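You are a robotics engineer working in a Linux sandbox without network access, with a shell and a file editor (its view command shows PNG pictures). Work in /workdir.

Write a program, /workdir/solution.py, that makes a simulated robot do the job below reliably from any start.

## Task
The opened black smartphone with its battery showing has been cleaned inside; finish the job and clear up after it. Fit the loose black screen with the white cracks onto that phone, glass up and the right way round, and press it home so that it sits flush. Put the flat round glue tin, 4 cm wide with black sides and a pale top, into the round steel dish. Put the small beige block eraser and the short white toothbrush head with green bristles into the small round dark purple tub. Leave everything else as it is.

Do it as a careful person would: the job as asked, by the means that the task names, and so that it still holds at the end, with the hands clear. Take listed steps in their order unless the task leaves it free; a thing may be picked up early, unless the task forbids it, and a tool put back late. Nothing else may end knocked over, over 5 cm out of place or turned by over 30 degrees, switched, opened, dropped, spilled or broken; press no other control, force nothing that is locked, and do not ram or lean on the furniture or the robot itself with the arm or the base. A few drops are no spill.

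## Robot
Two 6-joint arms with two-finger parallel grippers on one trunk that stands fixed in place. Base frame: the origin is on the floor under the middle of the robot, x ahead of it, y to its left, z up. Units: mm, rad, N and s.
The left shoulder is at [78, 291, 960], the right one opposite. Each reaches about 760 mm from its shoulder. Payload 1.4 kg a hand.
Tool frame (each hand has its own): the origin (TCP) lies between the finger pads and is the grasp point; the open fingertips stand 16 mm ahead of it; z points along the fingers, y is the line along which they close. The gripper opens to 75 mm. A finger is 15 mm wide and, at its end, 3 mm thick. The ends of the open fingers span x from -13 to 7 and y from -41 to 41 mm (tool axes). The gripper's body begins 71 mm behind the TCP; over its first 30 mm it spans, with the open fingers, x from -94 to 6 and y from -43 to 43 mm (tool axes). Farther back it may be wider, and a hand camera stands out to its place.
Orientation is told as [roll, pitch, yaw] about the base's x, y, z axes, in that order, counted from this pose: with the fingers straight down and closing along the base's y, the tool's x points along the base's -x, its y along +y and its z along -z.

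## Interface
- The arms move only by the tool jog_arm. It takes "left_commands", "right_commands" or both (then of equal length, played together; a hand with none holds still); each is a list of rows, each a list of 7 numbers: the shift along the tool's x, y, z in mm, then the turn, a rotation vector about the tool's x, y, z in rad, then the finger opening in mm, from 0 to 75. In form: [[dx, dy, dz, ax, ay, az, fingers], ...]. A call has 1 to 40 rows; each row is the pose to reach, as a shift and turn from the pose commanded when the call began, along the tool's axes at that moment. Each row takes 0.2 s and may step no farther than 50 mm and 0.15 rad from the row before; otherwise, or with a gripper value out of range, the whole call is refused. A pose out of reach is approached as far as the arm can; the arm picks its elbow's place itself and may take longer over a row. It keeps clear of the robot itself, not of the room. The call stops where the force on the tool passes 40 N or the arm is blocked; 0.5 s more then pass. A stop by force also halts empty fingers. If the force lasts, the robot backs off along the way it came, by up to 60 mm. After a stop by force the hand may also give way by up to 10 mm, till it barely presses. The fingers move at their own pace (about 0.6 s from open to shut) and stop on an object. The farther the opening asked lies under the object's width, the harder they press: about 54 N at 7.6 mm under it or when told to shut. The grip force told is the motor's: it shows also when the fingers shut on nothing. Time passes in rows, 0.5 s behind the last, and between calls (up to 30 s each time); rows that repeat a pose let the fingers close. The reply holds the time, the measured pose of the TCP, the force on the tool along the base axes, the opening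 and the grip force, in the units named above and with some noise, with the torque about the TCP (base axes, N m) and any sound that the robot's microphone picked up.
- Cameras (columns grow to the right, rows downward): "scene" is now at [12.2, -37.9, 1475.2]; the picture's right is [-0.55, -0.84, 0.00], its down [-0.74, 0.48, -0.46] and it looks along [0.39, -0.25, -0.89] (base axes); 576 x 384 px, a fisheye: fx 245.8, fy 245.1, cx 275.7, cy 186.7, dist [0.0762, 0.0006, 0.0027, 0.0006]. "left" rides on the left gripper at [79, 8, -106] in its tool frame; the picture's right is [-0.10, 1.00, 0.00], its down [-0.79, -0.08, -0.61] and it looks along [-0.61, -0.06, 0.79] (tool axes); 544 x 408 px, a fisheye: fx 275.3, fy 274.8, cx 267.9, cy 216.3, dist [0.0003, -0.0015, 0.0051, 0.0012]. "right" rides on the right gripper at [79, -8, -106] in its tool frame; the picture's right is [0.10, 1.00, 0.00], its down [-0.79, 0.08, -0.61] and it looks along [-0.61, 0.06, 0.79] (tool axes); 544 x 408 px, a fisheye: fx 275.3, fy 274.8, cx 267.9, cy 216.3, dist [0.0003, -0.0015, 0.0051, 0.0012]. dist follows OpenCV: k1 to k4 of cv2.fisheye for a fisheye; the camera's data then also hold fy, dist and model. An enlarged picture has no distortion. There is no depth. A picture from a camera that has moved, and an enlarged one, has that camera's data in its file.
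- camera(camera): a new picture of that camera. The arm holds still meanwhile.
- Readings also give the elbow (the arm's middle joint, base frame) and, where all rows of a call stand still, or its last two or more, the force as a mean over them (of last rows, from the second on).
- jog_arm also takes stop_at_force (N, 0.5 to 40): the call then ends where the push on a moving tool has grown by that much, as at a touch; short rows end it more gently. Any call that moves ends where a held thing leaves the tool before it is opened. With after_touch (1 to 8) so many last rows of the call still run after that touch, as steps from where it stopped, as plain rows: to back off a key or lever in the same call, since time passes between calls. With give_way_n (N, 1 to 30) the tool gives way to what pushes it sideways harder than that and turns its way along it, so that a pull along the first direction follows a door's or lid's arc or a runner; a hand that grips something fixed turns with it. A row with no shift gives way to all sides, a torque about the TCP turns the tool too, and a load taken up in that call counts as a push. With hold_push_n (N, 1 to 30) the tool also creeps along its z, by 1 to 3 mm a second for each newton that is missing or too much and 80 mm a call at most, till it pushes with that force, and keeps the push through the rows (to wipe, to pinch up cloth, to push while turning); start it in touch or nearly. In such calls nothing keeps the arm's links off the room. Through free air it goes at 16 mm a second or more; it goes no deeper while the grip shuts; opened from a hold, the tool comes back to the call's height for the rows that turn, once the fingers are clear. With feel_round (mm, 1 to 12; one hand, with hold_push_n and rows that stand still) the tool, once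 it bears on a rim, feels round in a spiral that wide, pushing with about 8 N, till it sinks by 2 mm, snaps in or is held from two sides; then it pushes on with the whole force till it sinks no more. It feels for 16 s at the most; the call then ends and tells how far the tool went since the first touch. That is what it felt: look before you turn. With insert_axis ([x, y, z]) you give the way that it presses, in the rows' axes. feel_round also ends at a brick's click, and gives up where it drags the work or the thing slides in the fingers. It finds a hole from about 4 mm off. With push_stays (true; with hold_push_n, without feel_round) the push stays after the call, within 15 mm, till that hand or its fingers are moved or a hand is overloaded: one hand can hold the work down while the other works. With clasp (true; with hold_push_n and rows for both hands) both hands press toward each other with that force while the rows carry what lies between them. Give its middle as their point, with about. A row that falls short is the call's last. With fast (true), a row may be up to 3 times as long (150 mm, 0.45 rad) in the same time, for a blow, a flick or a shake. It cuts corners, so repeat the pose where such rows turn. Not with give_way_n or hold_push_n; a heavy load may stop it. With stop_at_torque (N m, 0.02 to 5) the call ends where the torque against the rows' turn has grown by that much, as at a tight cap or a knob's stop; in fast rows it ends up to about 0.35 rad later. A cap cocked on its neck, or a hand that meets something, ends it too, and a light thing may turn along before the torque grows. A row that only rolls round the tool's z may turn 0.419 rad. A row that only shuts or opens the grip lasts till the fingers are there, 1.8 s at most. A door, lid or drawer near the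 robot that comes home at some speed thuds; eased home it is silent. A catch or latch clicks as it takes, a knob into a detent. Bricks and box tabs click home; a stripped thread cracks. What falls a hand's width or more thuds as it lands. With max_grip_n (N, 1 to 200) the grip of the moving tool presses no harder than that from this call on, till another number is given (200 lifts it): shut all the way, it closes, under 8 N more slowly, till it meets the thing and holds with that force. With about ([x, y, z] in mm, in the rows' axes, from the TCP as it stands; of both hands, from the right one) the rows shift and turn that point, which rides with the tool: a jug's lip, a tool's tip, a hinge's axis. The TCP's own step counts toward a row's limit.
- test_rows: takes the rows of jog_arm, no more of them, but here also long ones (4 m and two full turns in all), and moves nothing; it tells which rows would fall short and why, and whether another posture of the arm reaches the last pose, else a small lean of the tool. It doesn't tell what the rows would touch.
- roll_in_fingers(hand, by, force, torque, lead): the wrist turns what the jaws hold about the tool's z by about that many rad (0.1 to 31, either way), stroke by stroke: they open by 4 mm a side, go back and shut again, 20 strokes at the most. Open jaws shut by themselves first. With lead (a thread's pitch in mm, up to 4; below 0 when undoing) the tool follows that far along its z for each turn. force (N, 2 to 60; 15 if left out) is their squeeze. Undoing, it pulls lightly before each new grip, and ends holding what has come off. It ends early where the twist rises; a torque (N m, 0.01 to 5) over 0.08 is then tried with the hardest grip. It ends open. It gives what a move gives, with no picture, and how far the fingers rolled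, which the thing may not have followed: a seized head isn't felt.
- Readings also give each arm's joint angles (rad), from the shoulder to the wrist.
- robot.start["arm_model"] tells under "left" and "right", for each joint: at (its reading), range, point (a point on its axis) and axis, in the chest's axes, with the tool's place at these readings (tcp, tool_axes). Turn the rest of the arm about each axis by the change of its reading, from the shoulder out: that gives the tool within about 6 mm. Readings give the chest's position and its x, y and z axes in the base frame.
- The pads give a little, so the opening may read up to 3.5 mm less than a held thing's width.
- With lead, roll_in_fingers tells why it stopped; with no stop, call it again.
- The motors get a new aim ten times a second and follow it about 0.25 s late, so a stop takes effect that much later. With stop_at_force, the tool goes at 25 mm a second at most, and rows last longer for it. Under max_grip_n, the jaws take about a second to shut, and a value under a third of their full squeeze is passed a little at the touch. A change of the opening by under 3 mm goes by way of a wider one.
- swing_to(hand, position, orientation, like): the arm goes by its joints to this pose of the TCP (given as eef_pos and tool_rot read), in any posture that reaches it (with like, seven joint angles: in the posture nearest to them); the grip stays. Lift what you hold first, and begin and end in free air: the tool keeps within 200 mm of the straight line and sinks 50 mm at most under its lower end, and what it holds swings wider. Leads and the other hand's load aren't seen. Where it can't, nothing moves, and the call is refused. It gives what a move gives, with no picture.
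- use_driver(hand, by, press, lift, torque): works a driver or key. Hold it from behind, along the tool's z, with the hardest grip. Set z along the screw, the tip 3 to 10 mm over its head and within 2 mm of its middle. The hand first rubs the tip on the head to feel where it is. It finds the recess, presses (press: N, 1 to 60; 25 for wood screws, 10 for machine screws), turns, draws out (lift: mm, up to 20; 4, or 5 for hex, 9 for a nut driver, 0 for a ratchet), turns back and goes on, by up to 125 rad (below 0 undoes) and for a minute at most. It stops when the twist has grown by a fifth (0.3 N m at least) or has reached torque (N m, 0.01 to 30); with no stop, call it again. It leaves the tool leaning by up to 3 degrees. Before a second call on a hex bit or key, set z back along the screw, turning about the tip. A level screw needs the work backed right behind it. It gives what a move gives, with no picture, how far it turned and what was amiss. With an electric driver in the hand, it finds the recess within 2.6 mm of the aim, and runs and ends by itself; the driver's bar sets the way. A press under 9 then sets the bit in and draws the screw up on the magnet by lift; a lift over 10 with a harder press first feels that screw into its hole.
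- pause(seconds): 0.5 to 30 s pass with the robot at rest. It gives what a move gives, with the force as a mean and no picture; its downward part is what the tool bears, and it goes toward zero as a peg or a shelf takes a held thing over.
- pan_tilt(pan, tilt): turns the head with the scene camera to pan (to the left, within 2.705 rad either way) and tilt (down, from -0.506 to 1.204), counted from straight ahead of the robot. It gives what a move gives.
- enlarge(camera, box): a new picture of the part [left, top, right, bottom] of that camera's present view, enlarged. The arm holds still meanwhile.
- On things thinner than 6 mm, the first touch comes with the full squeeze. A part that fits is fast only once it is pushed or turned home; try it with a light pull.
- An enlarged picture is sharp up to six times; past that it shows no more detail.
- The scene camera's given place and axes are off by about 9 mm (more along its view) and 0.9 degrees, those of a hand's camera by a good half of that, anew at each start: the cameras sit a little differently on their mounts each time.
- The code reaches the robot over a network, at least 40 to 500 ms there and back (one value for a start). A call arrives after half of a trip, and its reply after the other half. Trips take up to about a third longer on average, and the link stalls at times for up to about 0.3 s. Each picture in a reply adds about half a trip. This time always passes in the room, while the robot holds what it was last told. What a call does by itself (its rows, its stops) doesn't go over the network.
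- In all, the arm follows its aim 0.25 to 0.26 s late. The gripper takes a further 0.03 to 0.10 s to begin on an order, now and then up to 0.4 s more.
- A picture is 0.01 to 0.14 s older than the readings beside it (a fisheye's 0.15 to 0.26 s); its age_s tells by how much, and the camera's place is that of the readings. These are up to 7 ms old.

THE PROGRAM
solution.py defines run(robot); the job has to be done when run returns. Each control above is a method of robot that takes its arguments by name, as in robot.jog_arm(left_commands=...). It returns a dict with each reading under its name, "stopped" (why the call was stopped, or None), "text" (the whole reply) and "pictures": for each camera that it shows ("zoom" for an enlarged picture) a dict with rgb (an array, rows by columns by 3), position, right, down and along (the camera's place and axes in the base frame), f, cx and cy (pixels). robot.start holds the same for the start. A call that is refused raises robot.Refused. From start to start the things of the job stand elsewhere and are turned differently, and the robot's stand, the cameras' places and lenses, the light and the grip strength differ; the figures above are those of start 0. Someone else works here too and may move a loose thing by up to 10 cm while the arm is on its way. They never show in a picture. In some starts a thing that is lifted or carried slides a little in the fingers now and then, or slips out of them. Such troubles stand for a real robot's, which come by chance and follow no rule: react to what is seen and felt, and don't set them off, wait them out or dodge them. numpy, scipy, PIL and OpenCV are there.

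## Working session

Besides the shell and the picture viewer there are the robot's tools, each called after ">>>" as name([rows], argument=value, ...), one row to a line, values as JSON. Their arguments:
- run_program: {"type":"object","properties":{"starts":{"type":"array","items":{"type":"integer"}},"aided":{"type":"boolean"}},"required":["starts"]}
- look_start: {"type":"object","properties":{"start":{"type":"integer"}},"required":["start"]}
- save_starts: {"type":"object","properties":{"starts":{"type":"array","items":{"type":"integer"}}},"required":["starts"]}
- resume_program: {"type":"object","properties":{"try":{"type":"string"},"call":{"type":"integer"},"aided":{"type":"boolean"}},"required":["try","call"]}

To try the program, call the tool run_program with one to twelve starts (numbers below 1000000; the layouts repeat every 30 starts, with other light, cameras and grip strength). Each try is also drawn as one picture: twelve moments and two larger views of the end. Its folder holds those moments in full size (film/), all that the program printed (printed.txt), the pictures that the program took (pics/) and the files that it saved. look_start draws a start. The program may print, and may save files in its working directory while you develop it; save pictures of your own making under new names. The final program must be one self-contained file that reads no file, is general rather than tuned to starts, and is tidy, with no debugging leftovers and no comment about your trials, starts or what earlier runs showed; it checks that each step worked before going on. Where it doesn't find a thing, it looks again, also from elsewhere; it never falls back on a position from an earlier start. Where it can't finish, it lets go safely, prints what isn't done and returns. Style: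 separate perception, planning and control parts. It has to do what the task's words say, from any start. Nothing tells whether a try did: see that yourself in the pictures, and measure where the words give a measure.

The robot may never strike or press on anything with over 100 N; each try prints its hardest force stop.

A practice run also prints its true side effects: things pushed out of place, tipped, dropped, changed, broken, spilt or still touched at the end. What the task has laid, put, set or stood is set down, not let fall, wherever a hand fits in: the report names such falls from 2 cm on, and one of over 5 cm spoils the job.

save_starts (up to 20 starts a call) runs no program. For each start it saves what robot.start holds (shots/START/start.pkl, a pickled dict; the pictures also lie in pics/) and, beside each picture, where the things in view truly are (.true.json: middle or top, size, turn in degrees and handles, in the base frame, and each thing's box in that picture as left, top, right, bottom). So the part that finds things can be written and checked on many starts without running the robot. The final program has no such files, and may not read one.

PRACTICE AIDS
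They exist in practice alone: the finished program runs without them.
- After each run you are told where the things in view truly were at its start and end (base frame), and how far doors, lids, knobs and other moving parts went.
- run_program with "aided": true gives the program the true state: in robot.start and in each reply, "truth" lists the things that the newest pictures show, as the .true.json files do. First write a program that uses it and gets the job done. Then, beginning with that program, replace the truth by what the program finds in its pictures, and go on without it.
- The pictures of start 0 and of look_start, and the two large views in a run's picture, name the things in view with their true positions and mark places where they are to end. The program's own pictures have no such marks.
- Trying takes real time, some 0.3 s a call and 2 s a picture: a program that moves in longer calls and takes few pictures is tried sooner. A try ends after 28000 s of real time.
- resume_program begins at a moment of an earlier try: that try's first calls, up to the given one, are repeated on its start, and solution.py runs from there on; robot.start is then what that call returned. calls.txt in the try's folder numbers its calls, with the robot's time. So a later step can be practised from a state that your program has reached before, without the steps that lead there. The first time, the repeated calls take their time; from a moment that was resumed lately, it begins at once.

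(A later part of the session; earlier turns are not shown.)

>>> run_program(starts=[83,84,85,86,87,88])

```text
start 83: the program ran to its end; ended at 358 s after 174 calls; force stops 0; side effects: none; picture: runs/046_start83/film.png
truly, at the start (base frame, mm): cracked phone middle [409.0, -44.0, 766.0], turned -93.0 degrees; UV glue tin middle [415.0, 95.0, 768.0], turned -90.0 degrees; screw dish top [608.0, 35.0, 784.0], turned -90.0 degrees; rubber eraser middle [531.0, -55.0, 773.0], turned -90.0 degrees; screw tub middle [340.0, 99.0, 780.0], turned -90.0 degrees; toothbrush head middle [473.0, 94.0, 769.0], turned -43.0 degrees; tape wad middle [341.0, 292.0, 761.0], turned -90.0 degrees; backlight panel middle [426.0, 225.0, 761.0], turned -177.0 degrees; charging port flex middle [484.0, 116.0, 766.0], turned -118.0 degrees; abrasive pad middle [358.0, -363.0, 767.0], turned -91.0 degrees; cracked screen middle [333.0, -40.0, 765.0], turned -92.0 degrees; laminator power switch middle [297.0, 425.0, 809.0], turned to -12.0 degrees (shut -12.0, open 12.0); data plug middle [341.0, -330.0, 768.0], turned 165.0 degrees; phone battery middle [408.0, -54.0, 766.0], turned -93.0 degrees; laminator lid middle [436.0, 452.0, 861.0], turned to -0.0 degrees (shut 0.0, open 100.0); round pry pick middle [513.0, 38.0, 764.0], turned -90.0 degrees
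truly, at the end (base frame, mm): cracked phone middle [409.0, -44.0, 766.0], turned -93.0 degrees; UV glue tin middle [587.0, 43.0, 790.0], turned -155.0 degrees; screw dish top [608.0, 35.0, 784.0], turned -90.0 degrees; rubber eraser middle [342.0, 99.0, 773.0], turned -61.0 degrees; screw tub middle [340.0, 99.0, 780.0], turned -90.0 degrees; toothbrush head middle [338.0, 103.0, 784.0], turned -34.0 degrees; laminator lid middle [436.0, 452.0, 861.0], turned to -0.0 degrees (shut 0.0, open 100.0); data plug middle [341.0, -330.0, 768.0], turned 165.0 degrees; tape wad middle [341.0, 292.0, 761.0], turned -90.0 degrees; contact strip middle [338.0, 279.0, 760.0], turned -90.0 degrees; contact strip middle [343.0, 277.0, 760.0], turned -90.0 degrees; glue crumb middle [347.0, -269.0, 764.0], turned -90.0 degrees; spray pump middle [635.0, 277.0, 924.0], slid to -0.0 (shut 0.0, open 6.0); abrasive pad middle [358.0, -363.0, 767.0], turned -91.0 degrees; vacuum laminator middle [435.0, 452.0, 806.0], turned -90.0 degrees; flux syringe plunger middle [387.0, -290.0, 766.0], slid to 0.0 (shut 0.0, open 19.0)
truly, parts that move: laminator power switch turns from -12 (shut) to 12 (open) degrees: -12 at the start, -12 to -12 on the way, -12 at the end; laminator lid turns from 0 (shut) to 100 (open) degrees: -0 at the start, -0 to -0 on the way, -0 at the end; flux syringe plunger slides from 0 (shut) to 19 (open) mm: 0 at the start, 0 to 0 on the way, 0 at the end; steel tweezers arm turns from 3 (shut) to 0 (open) degrees: 3 at the start, 3 to 3 on the way, 3 at the end; laminator start button slides from 0 (shut) to 2 (open) mm: -0 at the start, -0 to -0 on the way, -0 at the end; spray pump slides from 0 (shut) to 6 (open) mm: -0 at the start, -0 to -0 on the way,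 -0 at the end; black tweezers arm turns from 3 (shut) to 0 (open) degrees: 3 at the start, 3 to 3 on the way, 3 at the end; glue syringe plunger slides from 0 (shut) to 19 (open) mm: 0 at the start, 0 to 0 on the way, 0 at the end
Starting over: the fingers missed the screen
The job is done.

start 84: the program ran to its end; ended at 283 s after 138 calls; force stops 0; side effects: none; picture: runs/046_start84/film.png
truly, at the start (base frame, mm): cracked phone middle [459.0, 6.0, 766.0], turned -93.0 degrees; UV glue tin middle [465.0, 145.0, 768.0], turned -90.0 degrees; screw dish top [658.0, 85.0, 784.0], turned -90.0 degrees; rubber eraser middle [581.0, -5.0, 773.0], turned -90.0 degrees; screw tub middle [390.0, 149.0, 780.0], turned -90.0 degrees; toothbrush head middle [523.0, 144.0, 769.0], turned -43.0 degrees; cracked screen middle [383.0, 10.0, 765.0], turned -92.0 degrees; abrasive pad middle [408.0, -313.0, 767.0], turned -91.0 degrees; data plug middle [391.0, -281.0, 768.0], turned 165.0 degrees; tape wad middle [391.0, 342.0, 761.0], turned -90.0 degrees; backlight panel middle [476.0, 275.0, 761.0], turned -177.0 degrees; back film middle [469.0, -296.0, 766.0], turned -90.0 degrees; phone battery middle [458.0, -4.0, 766.0], turned -93.0 degrees; charging port flex middle [534.0, 166.0, 766.0], turned -118.0 degrees; steel tweezers arm middle [463.0, -258.0, 767.0], turned to 3.0 degrees (shut 3.0, open 0.0); steel tweezers middle [469.0, -256.0, 764.0], turned 16.0 degrees
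truly, at the end (base frame, mm): cracked phone middle [459.0, 6.0, 766.0], turned -93.0 degrees; UV glue tin middle [639.0, 90.0, 790.0], turned -146.0 degrees; screw dish top [658.0, 85.0, 784.0], turned -90.0 degrees; rubber eraser middle [379.0, 153.0, 773.0], turned -111.0 degrees; screw tub middle [390.0, 149.0, 780.0], turned -90.0 degrees; toothbrush head middle [387.0, 155.0, 786.0], turned -44.0 degrees; laminator lid middle [486.0, 502.0, 861.0], turned to -0.0 degrees (shut 0.0, open 100.0); contact strip middle [388.0, 329.0, 760.0], turned -90.0 degrees; tape wad middle [391.0, 342.0, 761.0], turned -90.0 degrees; contact strip middle [394.0, 327.0, 760.0], turned -90.0 degrees; data plug middle [391.0, -281.0, 768.0], turned 165.0 degrees; abrasive pad middle [408.0, -313.0, 767.0], turned -91.0 degrees; glue crumb middle [397.0, -219.0, 764.0], turned -90.0 degrees; film tab middle [447.0, 236.0, 760.0], turned -90.0 degrees; flux syringe plunger middle [437.0, -240.0, 766.0], slid to 0.0 (shut 0.0, open 19.0)
truly, parts that move: steel tweezers arm turns from 3 (shut) to 0 (open) degrees: 3 at the start, 3 to 3 on the way, 3 at the end; flux syringe plunger slides from 0 (shut) to 19 (open) mm: 0 at the start, 0 to 0 on the way, 0 at the end; laminator power switch turns from -12 (shut) to 12 (open) degrees: -12 at the start, -12 to -12 on the way, -12 at the end; laminator lid turns from 0 (shut) to 100 (open) degrees: -0 at the start, -0 to -0 on the way, -0 at the end; laminator start button slides from 0 (shut) to 2 (open) mm: -0 at the start, -0 to -0 on the way, -0 at the end; black tweezers arm turns from 3 (shut) to 0 (open) degrees: 3 at the start, 3 to 3 on the way, 3 at the end; glue syringe plunger slides from 0 (shut) to 19 (open) mm: 0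 at the start, 0 to 0 on the way, 0 at the end
The job is done.

start 85: the program ran to its end; ended at 297 s after 145 calls; force stops 0; side effects: none; picture: runs/046_start85/film.png
truly, at the start (base frame, mm): cracked phone middle [409.0, 6.0, 766.0], turned -93.0 degrees; UV glue tin middle [415.0, 145.0, 768.0], turned -90.0 degrees; screw dish top [608.0, 85.0, 784.0], turned -90.0 degrees; rubber eraser middle [531.0, -5.0, 773.0], turned -90.0 degrees; screw tub middle [340.0, 149.0, 780.0], turned -90.0 degrees; toothbrush head middle [473.0, 144.0, 769.0], turned -43.0 degrees; cracked screen middle [333.0, 10.0, 765.0], turned -92.0 degrees; abrasive pad middle [358.0, -313.0, 767.0], turned -91.0 degrees; backlight panel middle [426.0, 275.0, 761.0], turned -177.0 degrees; charging port flex middle [484.0, 166.0, 766.0], turned -118.0 degrees; back film middle [419.0, -296.0, 766.0], turned -90.0 degrees; data plug middle [341.0, -281.0, 768.0], turned 165.0 degrees; tape wad middle [341.0, 342.0, 761.0], turned -90.0 degrees; phone battery middle [408.0, -4.0, 766.0], turned -93.0 degrees; dirty rag middle [502.0, -297.0, 771.0], its own corners [[417.0, -258.0, 774.0], [435.0, -362.0, 763.0], [595.0, -332.0, 769.0], [571.0, -227.0, 767.0]], 90% lying open; steel tweezers arm middle [413.0, -258.0, 767.0], turned to 3.0 degrees (shut 3.0, open 0.0)
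truly, at the end (base frame, mm): cracked phone middle [409.0, 6.0, 766.0], turned -93.0 degrees; UV glue tin middle [587.0, 87.0, 790.0], turned -145.0 degrees; screw dish top [608.0, 85.0, 784.0], turned -90.0 degrees; rubber eraser middle [337.0, 151.0, 773.0], turned -105.0 degrees; screw tub middle [340.0, 149.0, 780.0], turned -90.0 degrees; toothbrush head middle [345.0, 154.0, 786.0], turned -50.0 degrees; laminator lid middle [436.0, 502.0, 861.0], turned to -0.0 degrees (shut 0.0, open 100.0); data plug middle [341.0, -281.0, 768.0], turned 165.0 degrees; abrasive pad middle [358.0, -313.0, 767.0], turned -91.0 degrees; contact strip middle [338.0, 329.0, 760.0], turned -90.0 degrees; contact strip middle [344.0, 327.0, 760.0], turned -90.0 degrees; tape wad middle [341.0, 342.0, 761.0], turned -90.0 degrees; spray pump middle [635.0, 327.0, 924.0], slid to -0.0 (shut 0.0, open 6.0); glue crumb middle [347.0, -219.0, 764.0], turned -90.0 degrees; flux syringe plunger middle [387.0, -240.0, 766.0], slid to 0.0 (shut 0.0, open 19.0); steel tweezers arm middle [413.0, -258.0, 767.0], turned to 3.0 degrees (shut 3.0, open 0.0)
truly, parts that move: steel tweezers arm turns from 3 (shut) to 0 (open) degrees: 3 at the start, 3 to 3 on the way, 3 at the end; flux syringe plunger slides from 0 (shut) to 19 (open) mm: 0 at the start, 0 to 0 on the way, 0 at the end; laminator lid turns from 0 (shut) to 100 (open) degrees: -0 at the start, -0 to -0 on the way, -0 at the end; laminator power switch turns from -12 (shut) to 12 (open) degrees: -12 at the start, -12 to -12 on the way, -12 at the end; laminator start button slides from 0 (shut) to 2 (open) mm: -0 at the start, -0 to -0 on the way, -0 at the end; spray pump slides from 0 (shut) to 6 (open) mm: -0 at the start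, -0 to -0 on the way, -0 at the end; black tweezers arm turns from 3 (shut) to 0 (open) degrees: 3 at the start, 3 to 3 on the way, 3 at the end; glue syringe plunger slides from 0 (shut) to 19 (open) mm: 0 at the start, 0 to 0 on the way, 0 at the end
The job is done.

start 86: the program ran to its end; ended at 416 s after 182 calls; force stops 0; side effects: none; picture: runs/046_start86/film.png
truly, at the start (base frame, mm): cracked phone middle [409.0, -44.0, 766.0], turned -93.0 degrees; UV glue tin middle [415.0, 95.0, 768.0], turned -90.0 degrees; screw dish top [608.0, 35.0, 784.0], turned -90.0 degrees; rubber eraser middle [531.0, -55.0, 773.0], turned -90.0 degrees; screw tub middle [340.0, 99.0, 780.0], turned -90.0 degrees; toothbrush head middle [473.0, 94.0, 769.0], turned -43.0 degrees; cracked screen middle [333.0, -40.0, 765.0], turned -92.0 degrees; backlight panel middle [426.0, 225.0, 761.0], turned -177.0 degrees; charging port flex middle [484.0, 116.0, 766.0], turned -118.0 degrees; tape wad middle [341.0, 292.0, 761.0], turned -90.0 degrees; steel spatula middle [358.0, -204.0, 765.0], turned 54.0 degrees; phone battery middle [408.0, -54.0, 766.0], turned -93.0 degrees; black tweezers arm middle [396.0, -199.0, 767.0], turned to 3.0 degrees (shut 3.0, open 0.0); black tweezers middle [403.0, -195.0, 764.0], turned 29.0 degrees; round pry pick middle [513.0, 38.0, 764.0], turned -90.0 degrees; camera bezel middle [497.0, 4.0, 764.0], turned -90.0 degrees
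truly, at the end (base frame, mm): cracked phone middle [409.0, -44.0, 766.0], turned -93.0 degrees; UV glue tin middle [592.0, 25.0, 790.0], turned -118.0 degrees; screw dish top [608.0, 35.0, 784.0], turned -90.0 degrees; rubber eraser middle [341.0, 99.0, 773.0], turned -63.0 degrees; screw tub middle [340.0, 99.0, 780.0], turned -90.0 degrees; toothbrush head middle [338.0, 100.0, 783.0], turned -34.0 degrees; laminator lid middle [436.0, 452.0, 861.0], turned to -0.0 degrees (shut 0.0, open 100.0); data plug middle [341.0, -331.0, 768.0], turned 165.0 degrees; glue crumb middle [347.0, -269.0, 764.0], turned -90.0 degrees; abrasive pad middle [358.0, -363.0, 767.0], turned -91.0 degrees; flux syringe plunger middle [387.0, -290.0, 766.0], slid to 0.0 (shut 0.0, open 19.0); steel tweezers arm middle [413.0, -308.0, 767.0], turned to 3.0 degrees (shut 3.0, open 0.0); steel spatula middle [358.0, -204.0, 765.0], turned 54.0 degrees; flux syringe middle [424.0, -279.0, 766.0], turned -164.0 degrees; steel tweezers middle [419.0, -306.0, 764.0], turned 16.0 degrees; black tweezers arm middle [396.0, -199.0, 767.0], turned to 3.0 degrees (shut 3.0, open 0.0)
truly, parts that move: black tweezers arm turns from 3 (shut) to 0 (open) degrees: 3 at the start, 3 to 3 on the way, 3 at the end; glue syringe plunger slides from 0 (shut) to 19 (open) mm: 0 at the start, 0 to 0 on the way, 0 at the end; flux syringe plunger slides from 0 (shut) to 19 (open) mm: 0 at the start, 0 to 0 on the way, 0 at the end; laminator lid turns from 0 (shut) to 100 (open) degrees: -0 at the start, -0 to -0 on the way, -0 at the end; laminator power switch turns from -12 (shut) to 12 (open) degrees: -12 at the start, -12 to -12 on the way, -12 at the end; laminator start button slides from 0 (shut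) to 2 (open) mm: -0 at the start, -0 to -0 on the way, -0 at the end; steel tweezers arm turns from 3 (shut) to 0 (open) degrees: 3 at the start, 3 to 3 on the way, 3 at the end; spray pump slides from 0 (shut) to 6 (open) mm: -0 at the start, -0 to -0 on the way, -0 at the end
Starting over: stopped in row 14 (left hand): the held thing left the tool; the commanded pose is now the measured one
Starting over: stopped in row 10 (left hand): the held thing left the tool; the commanded pose is now the measured one
The job is done.

start 87: the program ran to its end; ended at 353 s after 182 calls; force stops 0; side effects: none; picture: runs/046_start87/film.png
truly, at the start (base frame, mm): cracked phone middle [459.0, 6.0, 766.0], turned -93.0 degrees; UV glue tin middle [465.0, 145.0, 768.0], turned -90.0 degrees; screw dish top [658.0, 85.0, 784.0], turned -90.0 degrees; rubber eraser middle [581.0, -5.0, 773.0], turned -90.0 degrees; screw tub middle [390.0, 149.0, 780.0], turned -90.0 degrees; toothbrush head middle [523.0, 144.0, 769.0], turned -43.0 degrees; cracked screen middle [383.0, 10.0, 765.0], turned -92.0 degrees; steel spatula middle [408.0, -154.0, 765.0], turned 54.0 degrees; black tweezers arm middle [446.0, -149.0, 767.0], turned to 3.0 degrees (shut 3.0, open 0.0); glue crumb middle [397.0, -219.0, 764.0], turned -90.0 degrees; black tweezers middle [453.0, -145.0, 764.0], turned 29.0 degrees; phone battery middle [458.0, -4.0, 766.0], turned -93.0 degrees; flux syringe plunger middle [437.0, -240.0, 766.0], slid to 0.0 (shut 0.0, open 19.0); glue syringe middle [499.0, -139.0, 766.0], turned -150.0 degrees; data plug middle [391.0, -281.0, 768.0], turned 165.0 degrees; tape wad middle [391.0, 342.0, 761.0], turned -90.0 degrees
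truly, at the end (base frame, mm): cracked phone middle [459.0, 6.0, 766.0], turned -93.0 degrees; UV glue tin middle [639.0, 90.0, 790.0], turned -146.0 degrees; screw dish top [658.0, 85.0, 784.0], turned -90.0 degrees; rubber eraser middle [389.0, 150.0, 773.0], turned -112.0 degrees; screw tub middle [390.0, 149.0, 780.0], turned -90.0 degrees; toothbrush head middle [389.0, 153.0, 784.0], turned -31.0 degrees; data plug middle [391.0, -281.0, 768.0], turned 165.0 degrees; laminator power switch middle [347.0, 475.0, 809.0], turned to -12.0 degrees (shut -12.0, open 12.0); abrasive pad middle [408.0, -313.0, 767.0], turned -91.0 degrees; glue crumb middle [397.0, -219.0, 764.0], turned -90.0 degrees; laminator lid middle [486.0, 502.0, 861.0], turned to -0.0 degrees (shut 0.0, open 100.0); flux syringe plunger middle [437.0, -240.0, 766.0], slid to 0.0 (shut 0.0, open 19.0); contact strip middle [388.0, 329.0, 760.0], turned -90.0 degrees; contact strip middle [394.0, 327.0, 760.0], turned -90.0 degrees; tape wad middle [391.0, 342.0, 761.0], turned -90.0 degrees; steel tweezers arm middle [463.0, -258.0, 767.0], turned to 3.0 degrees (shut 3.0, open 0.0)
truly, parts that move: black tweezers arm turns from 3 (shut) to 0 (open) degrees: 3 at the start, 3 to 3 on the way, 3 at the end; flux syringe plunger slides from 0 (shut) to 19 (open) mm: 0 at the start, 0 to 0 on the way, 0 at the end; laminator power switch turns from -12 (shut) to 12 (open) degrees: -12 at the start, -12 to -12 on the way, -12 at the end; laminator lid turns from 0 (shut) to 100 (open) degrees: -0 at the start, -0 to -0 on the way, -0 at the end; laminator start button slides from 0 (shut) to 2 (open) mm: -0 at the start, -0 to -0 on the way, -0 at the end; steel tweezers arm turns from 3 (shut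) to 0 (open) degrees: 3 at the start, 3 to 3 on the way, 3 at the end; glue syringe plunger slides from 0 (shut) to 19 (open) mm: 0 at the start, 0 to 0 on the way, 0 at the end
Starting over: the fingers missed the eraser
The job is done.

start 88: the program ran to its end; ended at 287 s after 150 calls; force stops 0; side effects: none; picture: runs/046_start88/film.png
truly, at the start (base frame, mm): cracked phone middle [409.0, 6.0, 766.0], turned -93.0 degrees; UV glue tin middle [415.0, 145.0, 768.0], turned -90.0 degrees; screw dish top [608.0, 85.0, 784.0], turned -90.0 degrees; rubber eraser middle [531.0, -5.0, 773.0], turned -90.0 degrees; screw tub middle [340.0, 149.0, 780.0], turned -90.0 degrees; toothbrush head middle [473.0, 144.0, 769.0], turned -43.0 degrees; backlight panel middle [426.0, 275.0, 761.0], turned -177.0 degrees; tape wad middle [341.0, 342.0, 761.0], turned -90.0 degrees; abrasive pad middle [358.0, -313.0, 767.0], turned -91.0 degrees; charging port flex middle [484.0, 166.0, 766.0], turned -118.0 degrees; back film middle [419.0, -296.0, 766.0], turned -90.0 degrees; data plug middle [341.0, -281.0, 768.0], turned 165.0 degrees; dirty rag middle [502.0, -297.0, 771.0], its own corners [[417.0, -258.0, 774.0], [435.0, -362.0, 763.0], [595.0, -332.0, 769.0], [571.0, -227.0, 767.0]], 90% lying open; steel tweezers arm middle [413.0, -258.0, 767.0], turned to 3.0 degrees (shut 3.0, open 0.0); steel tweezers middle [419.0, -256.0, 764.0], turned 16.0 degrees; laminator power switch middle [297.0, 475.0, 809.0], turned to -12.0 degrees (shut -12.0, open 12.0)
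truly, at the end (base frame, mm): cracked phone middle [409.0, 6.0, 766.0], turned -93.0 degrees; UV glue tin middle [589.0, 89.0, 790.0], turned -157.0 degrees; screw dish top [608.0, 85.0, 784.0], turned -90.0 degrees; rubber eraser middle [343.0, 145.0, 773.0], turned -86.0 degrees; screw tub middle [340.0, 148.0, 780.0], turned -90.0 degrees; toothbrush head middle [340.0, 145.0, 783.0], turned -28.0 degrees; laminator lid middle [436.0, 502.0, 861.0], turned to -0.0 degrees (shut 0.0, open 100.0); data plug middle [341.0, -281.0, 768.0], turned 165.0 degrees; contact strip middle [338.0, 329.0, 760.0], turned -90.0 degrees; contact strip middle [344.0, 327.0, 760.0], turned -90.0 degrees; tape wad middle [341.0, 342.0, 761.0], turned -90.0 degrees; abrasive pad middle [358.0, -313.0, 767.0], turned -91.0 degrees; spray pump middle [635.0, 327.0, 924.0], slid to -0.0 (shut 0.0, open 6.0); glue crumb middle [347.0, -219.0, 764.0], turned -90.0 degrees; flux syringe plunger middle [387.0, -240.0, 766.0], slid to 0.0 (shut 0.0, open 19.0); film tab middle [397.0, 236.0, 760.0], turned -90.0 degrees
truly, parts that move: steel tweezers arm turns from 3 (shut) to 0 (open) degrees: 3 at the start, 3 to 3 on the way, 3 at the end; laminator power switch turns from -12 (shut) to 12 (open) degrees: -12 at the start, -12 to -12 on the way, -12 at the end; flux syringe plunger slides from 0 (shut) to 19 (open) mm: 0 at the start, 0 to 0 on the way, 0 at the end; laminator lid turns from 0 (shut) to 100 (open) degrees: -0 at the start, -0 to -0 on the way, -0 at the end; spray pump slides from 0 (shut) to 6 (open) mm: -0 at the start, -0 to -0 on the way, -0 at the end; laminator start button slides from 0 (shut) to 2 (open) mm: -0 at the start, -0 to -0 on the way, -0 at the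 end; black tweezers arm turns from 3 (shut) to 0 (open) degrees: 3 at the start, 3 to 3 on the way, 3 at the end; glue syringe plunger slides from 0 (shut) to 19 (open) mm: 0 at the start, 0 to 0 on the way, 0 at the end
The job is done.
```

```bash
cd /workdir; cat endcheck.py; python3 endcheck.py 046; for s in 83 84 85 86 87 88; do grep -c -i "snap" runs/046_start$s/calls.txt; done; head -5 runs/046_start83/calls.txt | cut -c1-200
```

```text
import sys,json,re
from dev import *
def SAY(*a): pass
rows=[]
for d in sorted(sum([glob.glob('/workdir/runs/%s*'%a if '_' in a else '/workdir/runs/%s_start*'%a) for a in sys.argv[1:]],[]),key=lambda d:int(d.split('start')[1])):
    fs=sorted(glob.glob(d+'/pics/*_zoom.png'))
    def load(fs):
        vs=[]
        for f in fs:
            j=json.load(open(f[:-4]+'.json'));j['rgb']=cv2.imread(f)[...,::-1].copy();vs.append(View(j))
        return vs
    heads=[f for f in fs if json.load(open(f[:-4]+'.json'))['position'][2]>1400]
    first,last=load(heads[:6]),load(heads[-6:])
    ph=find_slabs(first,Survey.CENTRE,Survey.HALF,12)['phone']
    P=laid_flat(ph,PHONE_TOP)@inverse(ph)@first[0].pose
    for v in first+last: v.pose=P
    ph=laid_flat(ph,PHONE_TOP)
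    tub=find('tub',first,Survey.CENTRE,Survey.HALF);dish=find('dish',first,Survey.CENTRE,Survey.HALF)
    ims=[]
    for F,half,g in ((ph,(45,90),0.6),(tub,(45,45),0.6*.999),(dish,(81,81),1.08)):
        p=Plan(last,F[:3,3],half,F[2,3],g*0.8)
        im=np.clip(p.rgb,0,255)[...,::-1];im=(255*(im/255)**(0.6 if F is tub else .85)).astype(np.uint8)
        im=np.ascontiguousarray(im.transpose(1,0,2)[::-1,::-1]);im=cv2.resize(im,(int(im.shape[1]*150/im.shape[0]),150),interpolation=cv2.INTER_AREA);ims.append(im)
    r=np.hstack(ims);r=cv2.resize(r,(600,150));cv2.putText(r,d.split('start')[1],(2,14),0,.55,(0,0,255),2);rows.append(r)
if len(rows)%2: rows.append(rows[0]*0)
cv2.imwrite('v/m.png',np.vstack([np.hstack(rows[i:i+2]) for i in range(0,len(rows),2)]))
0
0
0
0
0
0
1 2.2 s jog_arm
2 8.3 s jog_arm
3 10.0 s jog_arm
4 10.2 s enlarge
5 12.0 s jog_arm
```

View /workdir/v/m.png

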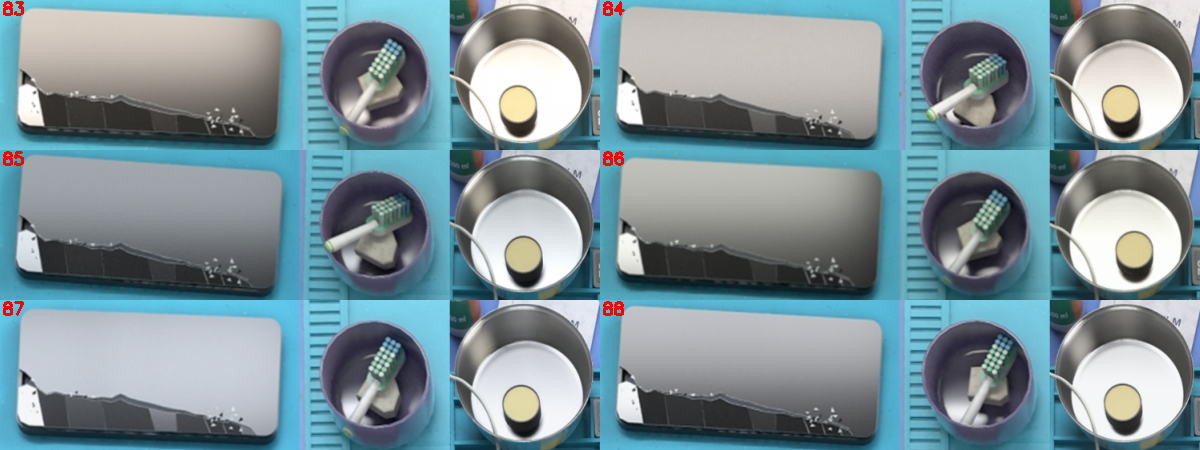

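>>> run_program(starts=[89,90,91,92,93,94])

```text
start 89: the program ran to its end; ended at 275 s after 136 calls; force stops 0; side effects: none; picture: runs/047_start89/film.png
truly, at the start (base frame, mm): cracked phone middle [409.0, 6.0, 766.0], turned -93.0 degrees; UV glue tin middle [415.0, 145.0, 768.0], turned -90.0 degrees; screw dish top [608.0, 85.0, 784.0], turned -90.0 degrees; rubber eraser middle [531.0, -5.0, 773.0], turned -90.0 degrees; screw tub middle [340.0, 149.0, 780.0], turned -90.0 degrees; toothbrush head middle [473.0, 144.0, 769.0], turned -43.0 degrees; cracked screen middle [333.0, 10.0, 765.0], turned -92.0 degrees; steel spatula middle [358.0, -154.0, 765.0], turned 54.0 degrees; black tweezers arm middle [396.0, -149.0, 767.0], turned to 3.0 degrees (shut 3.0, open 0.0); black tweezers middle [403.0, -145.0, 764.0], turned 29.0 degrees; phone battery middle [408.0, -4.0, 766.0], turned -93.0 degrees; glue crumb middle [347.0, -219.0, 764.0], turned -90.0 degrees; glue syringe middle [449.0, -139.0, 766.0], turned -150.0 degrees; flux syringe plunger middle [387.0, -240.0, 766.0], slid to 0.0 (shut 0.0, open 19.0); steel spudger middle [442.0, -180.0, 766.0], turned 23.0 degrees; flux syringe middle [424.0, -229.0, 766.0], turned -164.0 degrees
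truly, at the end (base frame, mm): cracked phone middle [409.0, 6.0, 766.0], turned -93.0 degrees; UV glue tin middle [590.0, 90.0, 790.0], turned -156.0 degrees; screw dish top [608.0, 85.0, 784.0], turned -90.0 degrees; rubber eraser middle [336.0, 150.0, 773.0], turned -87.0 degrees; screw tub middle [340.0, 149.0, 780.0], turned -90.0 degrees; toothbrush head middle [342.0, 154.0, 787.0], turned -31.0 degrees; laminator lid middle [436.0, 502.0, 861.0], turned to -0.0 degrees (shut 0.0, open 100.0); data plug middle [341.0, -280.0, 768.0], turned 165.0 degrees; abrasive pad middle [358.0, -313.0, 767.0], turned -91.0 degrees; contact strip middle [338.0, 329.0, 760.0], turned -90.0 degrees; contact strip middle [343.0, 327.0, 760.0], turned -90.0 degrees; tape wad middle [341.0, 342.0, 761.0], turned -90.0 degrees; spray pump middle [635.0, 327.0, 924.0], slid to -0.0 (shut 0.0, open 6.0); glue crumb middle [347.0, -219.0, 764.0], turned -90.0 degrees; flux syringe plunger middle [387.0, -240.0, 766.0], slid to 0.0 (shut 0.0, open 19.0); steel tweezers arm middle [413.0, -258.0, 767.0], turned to 3.0 degrees (shut 3.0, open 0.0)
truly, parts that move: black tweezers arm turns from 3 (shut) to 0 (open) degrees: 3 at the start, 3 to 3 on the way, 3 at the end; flux syringe plunger slides from 0 (shut) to 19 (open) mm: 0 at the start, 0 to 0 on the way, 0 at the end; laminator lid turns from 0 (shut) to 100 (open) degrees: -0 at the start, -0 to -0 on the way, -0 at the end; laminator power switch turns from -12 (shut) to 12 (open) degrees: -12 at the start, -12 to -12 on the way, -12 at the end; spray pump slides from 0 (shut) to 6 (open) mm: -0 at the start, -0 to -0 on the way, -0 at the end; laminator start button slides from 0 (shut) to 2 (open) mm: -0 at the start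, -0 to -0 on the way, -0 at the end; steel tweezers arm turns from 3 (shut) to 0 (open) degrees: 3 at the start, 3 to 3 on the way, 3 at the end; glue syringe plunger slides from 0 (shut) to 19 (open) mm: 0 at the start, 0 to 0 on the way, 0 at the end
The job is done.

start 90: the program ran to its end; ended at 340 s after 148 calls; force stops 0; side effects: none; picture: runs/047_start90/film.png
truly, at the start (base frame, mm): cracked phone middle [459.0, -44.0, 766.0], turned -93.0 degrees; UV glue tin middle [465.0, 95.0, 768.0], turned -90.0 degrees; screw dish top [658.0, 35.0, 784.0], turned -90.0 degrees; rubber eraser middle [581.0, -55.0, 773.0], turned -90.0 degrees; screw tub middle [386.0, 94.0, 781.0], turned 5.0 degrees; toothbrush head middle [523.0, 94.0, 769.0], turned -43.0 degrees; abrasive pad middle [408.0, -363.0, 767.0], turned -91.0 degrees; data plug middle [391.0, -331.0, 768.0], turned 165.0 degrees; tape wad middle [391.0, 292.0, 761.0], turned -90.0 degrees; glue crumb middle [397.0, -269.0, 764.0], turned -90.0 degrees; backlight panel middle [476.0, 225.0, 761.0], turned -177.0 degrees; back film middle [469.0, -346.0, 766.0], turned -90.0 degrees; flux syringe plunger middle [437.0, -290.0, 766.0], slid to 0.0 (shut 0.0, open 19.0); laminator power switch middle [347.0, 425.0, 809.0], turned to -12.0 degrees (shut -12.0, open 12.0); steel tweezers arm middle [463.0, -308.0, 767.0], turned to 3.0 degrees (shut 3.0, open 0.0); steel tweezers middle [469.0, -306.0, 764.0], turned 16.0 degrees
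truly, at the end (base frame, mm): cracked phone middle [459.0, -44.0, 766.0], turned -93.0 degrees; UV glue tin middle [639.0, 37.0, 790.0], turned -156.0 degrees; screw dish top [658.0, 35.0, 784.0], turned -90.0 degrees; rubber eraser middle [387.0, 94.0, 773.0], turned -64.0 degrees; screw tub middle [386.0, 94.0, 781.0], turned 5.0 degrees; toothbrush head middle [384.0, 97.0, 784.0], turned -33.0 degrees; laminator lid middle [486.0, 452.0, 861.0], turned to -0.0 degrees (shut 0.0, open 100.0); tape wad middle [391.0, 292.0, 761.0], turned -90.0 degrees; contact strip middle [388.0, 279.0, 760.0], turned -90.0 degrees; contact strip middle [394.0, 277.0, 760.0], turned -90.0 degrees; data plug middle [391.0, -331.0, 768.0], turned 165.0 degrees; glue crumb middle [397.0, -269.0, 764.0], turned -90.0 degrees; abrasive pad middle [408.0, -363.0, 767.0], turned -91.0 degrees; vacuum laminator middle [485.0, 452.0, 806.0], turned -90.0 degrees; flux syringe plunger middle [437.0, -290.0, 766.0], slid to 0.0 (shut 0.0, open 19.0); steel spatula middle [408.0, -204.0, 765.0], turned 54.0 degrees
truly, parts that move: flux syringe plunger slides from 0 (shut) to 19 (open) mm: 0 at the start, 0 to 0 on the way, 0 at the end; laminator power switch turns from -12 (shut) to 12 (open) degrees: -12 at the start, -12 to -12 on the way, -12 at the end; steel tweezers arm turns from 3 (shut) to 0 (open) degrees: 3 at the start, 3 to 3 on the way, 3 at the end; laminator lid turns from 0 (shut) to 100 (open) degrees: -0 at the start, -0 to -0 on the way, -0 at the end; laminator start button slides from 0 (shut) to 2 (open) mm: -0 at the start, -0 to -0 on the way, -0 at the end; black tweezers arm turns from 3 (shut) to 0 (open) degrees: 3 at the start, 3 to 3 on the way, 3 at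 the end; glue syringe plunger slides from 0 (shut) to 19 (open) mm: 0 at the start, 0 to 0 on the way, 0 at the end
The job is done.

start 91: the program ran to its end; ended at 294 s after 150 calls; force stops 0; side effects: none; picture: runs/047_start91/film.png
truly, at the start (base frame, mm): cracked phone middle [459.0, -44.0, 766.0], turned -93.0 degrees; UV glue tin middle [465.0, 95.0, 768.0], turned -90.0 degrees; screw dish top [658.0, 35.0, 784.0], turned -90.0 degrees; rubber eraser middle [581.0, -55.0, 773.0], turned -90.0 degrees; screw tub middle [396.0, 93.0, 780.0], turned -3.0 degrees; toothbrush head middle [523.0, 94.0, 769.0], turned -43.0 degrees; cracked screen middle [383.0, -40.0, 765.0], turned -92.0 degrees; steel spatula middle [408.0, -204.0, 765.0], turned 54.0 degrees; black tweezers arm middle [446.0, -199.0, 767.0], turned to 3.0 degrees (shut 3.0, open 0.0); black tweezers middle [453.0, -195.0, 764.0], turned 29.0 degrees; glue crumb middle [397.0, -269.0, 764.0], turned -90.0 degrees; tape wad middle [391.0, 292.0, 761.0], turned -90.0 degrees; phone battery middle [458.0, -54.0, 766.0], turned -93.0 degrees; glue syringe middle [499.0, -189.0, 766.0], turned -150.0 degrees; flux syringe plunger middle [437.0, -290.0, 766.0], slid to 0.0 (shut 0.0, open 19.0); backlight panel middle [476.0, 225.0, 761.0], turned -177.0 degrees
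truly, at the end (base frame, mm): cracked phone middle [460.0, -44.0, 766.0], turned -93.0 degrees; UV glue tin middle [646.0, 39.0, 790.0], turned -133.0 degrees; screw dish top [658.0, 35.0, 784.0], turned -90.0 degrees; rubber eraser middle [394.0, 90.0, 772.0], turned -65.0 degrees; screw tub middle [396.0, 93.0, 780.0], turned -3.0 degrees; toothbrush head middle [394.0, 97.0, 783.0], turned -37.0 degrees; laminator lid middle [486.0, 452.0, 861.0], turned to -0.0 degrees (shut 0.0, open 100.0); data plug middle [391.0, -331.0, 768.0], turned 165.0 degrees; glue crumb middle [397.0, -269.0, 764.0], turned -90.0 degrees; abrasive pad middle [408.0, -363.0, 767.0], turned -91.0 degrees; flux syringe plunger middle [437.0, -290.0, 766.0], slid to 0.0 (shut 0.0, open 19.0); tape wad middle [391.0, 292.0, 761.0], turned -90.0 degrees; contact strip middle [388.0, 279.0, 760.0], turned -90.0 degrees; contact strip middle [394.0, 277.0, 760.0], turned -90.0 degrees; steel spatula middle [408.0, -204.0, 765.0], turned 54.0 degrees; steel tweezers arm middle [463.0, -308.0, 767.0], turned to 3.0 degrees (shut 3.0, open 0.0)
truly, parts that move: black tweezers arm turns from 3 (shut) to 0 (open) degrees: 3 at the start, 3 to 3 on the way, 3 at the end; flux syringe plunger slides from 0 (shut) to 19 (open) mm: 0 at the start, 0 to 0 on the way, 0 at the end; laminator power switch turns from -12 (shut) to 12 (open) degrees: -12 at the start, -12 to -12 on the way, -12 at the end; laminator lid turns from 0 (shut) to 100 (open) degrees: -0 at the start, -0 to -0 on the way, -0 at the end; laminator start button slides from 0 (shut) to 2 (open) mm: -0 at the start, -0 to -0 on the way, -0 at the end; steel tweezers arm turns from 3 (shut) to 0 (open) degrees: 3 at the start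, 3 to 3 on the way, 3 at the end; glue syringe plunger slides from 0 (shut) to 19 (open) mm: 0 at the start, 0 to 0 on the way, 0 at the end
The job is done.

start 92: the program ran to its end; ended at 393 s after 174 calls; force stops 0; side effects: none; picture: runs/047_start92/film.png
truly, at the start (base frame, mm): cracked phone middle [409.0, -44.0, 766.0], turned -93.0 degrees; UV glue tin middle [415.0, 95.0, 768.0], turned -90.0 degrees; screw dish top [608.0, 35.0, 784.0], turned -90.0 degrees; rubber eraser middle [531.0, -55.0, 773.0], turned -90.0 degrees; screw tub middle [339.0, 86.0, 780.0], turned -176.0 degrees; toothbrush head middle [473.0, 94.0, 769.0], turned -43.0 degrees; tape wad middle [341.0, 292.0, 761.0], turned -90.0 degrees; backlight panel middle [426.0, 225.0, 761.0], turned -177.0 degrees; abrasive pad middle [358.0, -363.0, 767.0], turned -91.0 degrees; charging port flex middle [484.0, 116.0, 766.0], turned -118.0 degrees; data plug middle [341.0, -331.0, 768.0], turned 165.0 degrees; cracked screen middle [333.0, -40.0, 765.0], turned -92.0 degrees; phone battery middle [408.0, -54.0, 766.0], turned -93.0 degrees; laminator power switch middle [297.0, 425.0, 809.0], turned to -12.0 degrees (shut -12.0, open 12.0); back film middle [419.0, -346.0, 766.0], turned -90.0 degrees; round pry pick middle [513.0, 38.0, 764.0], turned -90.0 degrees
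truly, at the end (base frame, mm): cracked phone middle [410.0, -44.0, 766.0], turned -93.0 degrees; UV glue tin middle [588.0, 25.0, 790.0], turned -107.0 degrees; screw dish top [608.0, 35.0, 784.0], turned -90.0 degrees; rubber eraser middle [339.0, 86.0, 772.0], turned -122.0 degrees; screw tub middle [339.0, 86.0, 780.0], turned -176.0 degrees; toothbrush head middle [336.0, 91.0, 783.0], turned -38.0 degrees; laminator lid middle [436.0, 452.0, 861.0], turned to -0.0 degrees (shut 0.0, open 100.0); data plug middle [341.0, -331.0, 768.0], turned 165.0 degrees; glue crumb middle [347.0, -269.0, 764.0], turned -90.0 degrees; abrasive pad middle [358.0, -363.0, 767.0], turned -91.0 degrees; flux syringe plunger middle [387.0, -290.0, 766.0], slid to 0.0 (shut 0.0, open 19.0); steel tweezers arm middle [413.0, -308.0, 767.0], turned to 3.0 degrees (shut 3.0, open 0.0); tape wad middle [341.0, 292.0, 761.0], turned -90.0 degrees; steel spatula middle [358.0, -204.0, 765.0], turned 54.0 degrees; flux syringe middle [424.0, -279.0, 766.0], turned -164.0 degrees; contact strip middle [338.0, 279.0, 760.0], turned -90.0 degrees
truly, parts that move: laminator power switch turns from -12 (shut) to 12 (open) degrees: -12 at the start, -12 to -12 on the way, -12 at the end; flux syringe plunger slides from 0 (shut) to 19 (open) mm: 0 at the start, 0 to 0 on the way, 0 at the end; steel tweezers arm turns from 3 (shut) to 0 (open) degrees: 3 at the start, 3 to 3 on the way, 3 at the end; laminator lid turns from 0 (shut) to 100 (open) degrees: -0 at the start, -0 to -0 on the way, -0 at the end; laminator start button slides from 0 (shut) to 2 (open) mm: -0 at the start, -0 to -0 on the way, -0 at the end; black tweezers arm turns from 3 (shut) to 0 (open) degrees: 3 at the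 start, 3 to 3 on the way, 3 at the end; glue syringe plunger slides from 0 (shut) to 19 (open) mm: 0 at the start, 0 to 0 on the way, 0 at the end
Starting over: stopped in row 11 (right hand): the held thing left the tool; the commanded pose is now the measured one
The job is done.

start 93: the program ran to its end; ended at 435 s after 239 calls; force stops 0; side effects: none; picture: runs/047_start93/film.png
truly, at the start (base frame, mm): cracked phone middle [459.0, -44.0, 766.0], turned -93.0 degrees; UV glue tin middle [465.0, 95.0, 768.0], turned -90.0 degrees; screw dish top [658.0, 35.0, 784.0], turned -90.0 degrees; rubber eraser middle [581.0, -55.0, 773.0], turned -90.0 degrees; screw tub middle [384.0, 88.0, 781.0], turned -78.0 degrees; toothbrush head middle [523.0, 94.0, 769.0], turned -43.0 degrees; tape wad middle [391.0, 292.0, 761.0], turned -90.0 degrees; abrasive pad middle [408.0, -363.0, 767.0], turned -91.0 degrees; data plug middle [391.0, -331.0, 768.0], turned 165.0 degrees; backlight panel middle [476.0, 225.0, 761.0], turned -177.0 degrees; cracked screen middle [383.0, -40.0, 765.0], turned -92.0 degrees; charging port flex middle [534.0, 116.0, 766.0], turned -118.0 degrees; back film middle [469.0, -346.0, 766.0], turned -90.0 degrees; flux syringe plunger middle [437.0, -290.0, 766.0], slid to 0.0 (shut 0.0, open 19.0); laminator power switch middle [347.0, 425.0, 809.0], turned to -12.0 degrees (shut -12.0, open 12.0); phone battery middle [458.0, -54.0, 766.0], turned -93.0 degrees
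truly, at the end (base frame, mm): cracked phone middle [463.0, -44.0, 766.0], turned -93.0 degrees; UV glue tin middle [646.0, 40.0, 790.0], turned -157.0 degrees; screw dish top [658.0, 35.0, 784.0], turned -90.0 degrees; rubber eraser middle [386.0, 90.0, 773.0], turned -61.0 degrees; screw tub middle [384.0, 89.0, 781.0], turned -78.0 degrees; toothbrush head middle [382.0, 90.0, 784.0], turned -45.0 degrees; laminator lid middle [486.0, 452.0, 861.0], turned to -0.0 degrees (shut 0.0, open 100.0); data plug middle [391.0, -331.0, 768.0], turned 165.0 degrees; glue crumb middle [397.0, -269.0, 764.0], turned -90.0 degrees; abrasive pad middle [408.0, -363.0, 767.0], turned -91.0 degrees; tape wad middle [391.0, 292.0, 761.0], turned -90.0 degrees; contact strip middle [388.0, 279.0, 760.0], turned -90.0 degrees; contact strip middle [394.0, 277.0, 760.0], turned -90.0 degrees; flux syringe plunger middle [437.0, -290.0, 766.0], slid to 0.0 (shut 0.0, open 19.0); steel spatula middle [408.0, -204.0, 765.0], turned 54.0 degrees; steel tweezers arm middle [463.0, -308.0, 767.0], turned to 3.0 degrees (shut 3.0, open 0.0)
truly, parts that move: flux syringe plunger slides from 0 (shut) to 19 (open) mm: 0 at the start, 0 to 0 on the way, 0 at the end; laminator power switch turns from -12 (shut) to 12 (open) degrees: -12 at the start, -12 to -12 on the way, -12 at the end; steel tweezers arm turns from 3 (shut) to 0 (open) degrees: 3 at the start, 3 to 3 on the way, 3 at the end; black tweezers arm turns from 3 (shut) to 0 (open) degrees: 3 at the start, 3 to 3 on the way, 3 at the end; laminator lid turns from 0 (shut) to 100 (open) degrees: -0 at the start, -0 to -0 on the way, -0 at the end; laminator start button slides from 0 (shut) to 2 (open) mm: -0 at the start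, -0 to -0 on the way, -0 at the end; glue syringe plunger slides from 0 (shut) to 19 (open) mm: 0 at the start, 0 to 0 on the way, 0 at the end
Starting over: stopped in row 5 (right hand): the held thing left the tool; the commanded pose is now the measured one
The job is done.

start 94: the program ran to its end; ended at 420 s after 241 calls; force stops 0; side effects: none; picture: runs/047_start94/film.png
truly, at the start (base frame, mm): cracked phone middle [459.0, -94.0, 766.0], turned -93.0 degrees; UV glue tin middle [465.0, 45.0, 768.0], turned -90.0 degrees; screw dish top [658.0, -15.0, 784.0], turned -90.0 degrees; rubber eraser middle [581.0, -105.0, 773.0], turned -90.0 degrees; screw tub middle [383.0, 35.0, 780.0], turned -91.0 degrees; toothbrush head middle [523.0, 44.0, 769.0], turned -43.0 degrees; cracked screen middle [383.0, -90.0, 765.0], turned -92.0 degrees; steel spatula middle [408.0, -254.0, 765.0], turned 54.0 degrees; tape wad middle [391.0, 242.0, 761.0], turned -90.0 degrees; phone battery middle [458.0, -104.0, 766.0], turned -93.0 degrees; black tweezers arm middle [446.0, -249.0, 767.0], turned to 3.0 degrees (shut 3.0, open 0.0); black tweezers middle [453.0, -245.0, 764.0], turned 29.0 degrees; backlight panel middle [476.0, 175.0, 761.0], turned -177.0 degrees; glue crumb middle [397.0, -319.0, 764.0], turned -90.0 degrees; glue syringe plunger middle [467.0, -258.0, 766.0], slid to 0.0 (shut 0.0, open 19.0); glue syringe middle [499.0, -239.0, 766.0], turned -150.0 degrees
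truly, at the end (base frame, mm): cracked phone middle [460.0, -94.0, 766.0], turned -93.0 degrees; UV glue tin middle [590.0, -7.0, 818.0], turned -106.0 degrees; screw dish top [658.0, -15.0, 784.0], turned -90.0 degrees; rubber eraser middle [382.0, 36.0, 772.0], turned -42.0 degrees; screw tub middle [383.0, 35.0, 780.0], turned -91.0 degrees; toothbrush head middle [384.0, 39.0, 783.0], turned -53.0 degrees; laminator lid middle [486.0, 402.0, 861.0], turned to -0.0 degrees (shut 0.0, open 100.0); glue crumb middle [397.0, -319.0, 764.0], turned -90.0 degrees; vacuum laminator middle [485.0, 402.0, 806.0], turned -90.0 degrees; data plug middle [391.0, -381.0, 768.0], turned 165.0 degrees; tape wad middle [391.0, 242.0, 761.0], turned -90.0 degrees; contact strip middle [388.0, 229.0, 760.0], turned -90.0 degrees; steel spatula middle [408.0, -254.0, 765.0], turned 54.0 degrees; contact strip middle [394.0, 227.0, 760.0], turned -90.0 degrees; flux syringe plunger middle [437.0, -340.0, 766.0], slid to 0.0 (shut 0.0, open 19.0); abrasive pad middle [408.0, -413.0, 767.0], turned -91.0 degrees
truly, parts that move: black tweezers arm turns from 3 (shut) to 0 (open) degrees: 3 at the start, 3 to 3 on the way, 3 at the end; glue syringe plunger slides from 0 (shut) to 19 (open) mm: 0 at the start, 0 to 0 on the way, 0 at the end; flux syringe plunger slides from 0 (shut) to 19 (open) mm: 0 at the start, 0 to 0 on the way, 0 at the end; laminator power switch turns from -12 (shut) to 12 (open) degrees: -12 at the start, -12 to -12 on the way, -12 at the end; laminator lid turns from 0 (shut) to 100 (open) degrees: -0 at the start, -0 to -0 on the way, -0 at the end; laminator start button slides from 0 (shut) to 2 (open) mm: -0 at the start, -0 to -0 on the way, -0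 at the end; three key slides from 0 (shut) to 1 (open) mm: -0 at the start, -0 to -0 on the way, -0 at the end; six key slides from 0 (shut) to 1 (open) mm: -0 at the start, -0 to -0 on the way, -0 at the end
Starting over: stopped in row 15 (right hand): the held thing left the tool; the commanded pose is now the measured one
Starting over: stopped in row 12 (left hand): the held thing left the tool; the commanded pose is now the measured one
The job is done.
```

```bash
cd /workdir; python3 endcheck.py 047; ls runs/047_start94/pics | tail -50 | tr '\n' ' '; sed -n 120,190p runs/047_start94/calls.txt | tr '\n' ';'
```

```text
214_right.json 214_right.png 219_right.json 219_right.png 226_zoom.json 226_zoom.png 227_zoom.json 227_zoom.png 228_zoom.json 228_zoom.png 229_zoom.json 229_zoom.png 230_zoom.json 230_zoom.png 231_zoom.json 231_zoom.png 234_left.json 234_left.png 236_left.json 236_left.png 247_zoom.json 247_zoom.png 248_zoom.json 248_zoom.png 249_zoom.json 249_zoom.png 250_zoom.json 250_zoom.png 251_zoom.json 251_zoom.png 252_zoom.json 252_zoom.png 254_left.json 254_left.png 257_left.json 257_left.png 262_left.json 262_left.png 271_zoom.json 271_zoom.png 272_zoom.json 272_zoom.png 273_zoom.json 273_zoom.png 274_zoom.json 274_zoom.png 275_zoom.json 275_zoom.png 276_zoom.json 276_zoom.png 120 192.7 s jog_arm;121 193.9 s jog_arm;122 195.1 s jog_arm;123 196.2 s jog_arm;124 197.4 s jog_arm;125 198.6 s jog_arm;126 198.6 s camera;127 198.7 s enlarge;128 200.0 s jog_arm;129 201.2 s jog_arm;130 202.4 s jog_arm;131 203.6 s jog_arm;132 203.6 s camera;133 203.7 s enlarge;134 205.0 s jog_arm;135 206.2 s jog_arm;136 206.2 s camera;137 206.3 s enlarge;138 207.7 s jog_arm;139 208.8 s jog_arm;140 208.9 s camera;141 209.0 s enlarge;142 210.7 s jog_arm;143 212.7 s jog_arm;144 215.8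 s jog_arm;145 217.6 s jog_arm;146 220.4 s jog_arm;147 222.3 s jog_arm;148 224.7 s jog_arm;149 232.3 s jog_arm;150 232.4 s enlarge;151 232.4 s enlarge;152 232.6 s enlarge;153 232.6 s enlarge;154 232.7 s enlarge;155 232.8 s enlarge;156 250.1 s jog_arm;157 250.1 s camera;158 253.5 s jog_arm;159 253.5 s camera;160 255.5 s jog_arm;161 256.6 s jog_arm;162 257.8 s jog_arm;163 259.0 s jog_arm;164 260.1 s jog_arm;165 262.1 s jog_arm;166 263.3 s jog_arm;167 264.5 s jog_arm;168 265.7 s jog_arm;169 266.8 s jog_arm;170 269.4 s jog_arm;171 273.0 s jog_arm;172 274.5 s jog_arm;173 282.5 s jog_arm;174 283.3 s swing_to;175 283.3 s enlarge;176 283.4 s enlarge;177 283.5 s enlarge;178 283.6 s enlarge;179 283.7 s enlarge;180 283.8 s enlarge;181 299.4 s jog_arm;182 299.5 s camera;183 302.7 s jog_arm;184 302.8 s camera;185 305.0 s jog_arm;186 307.0 s jog_arm;187 309.4 s jog_arm;188 313.7 s jog_arm;189 313.8 s camera;190 315.6 s jog_arm;
```

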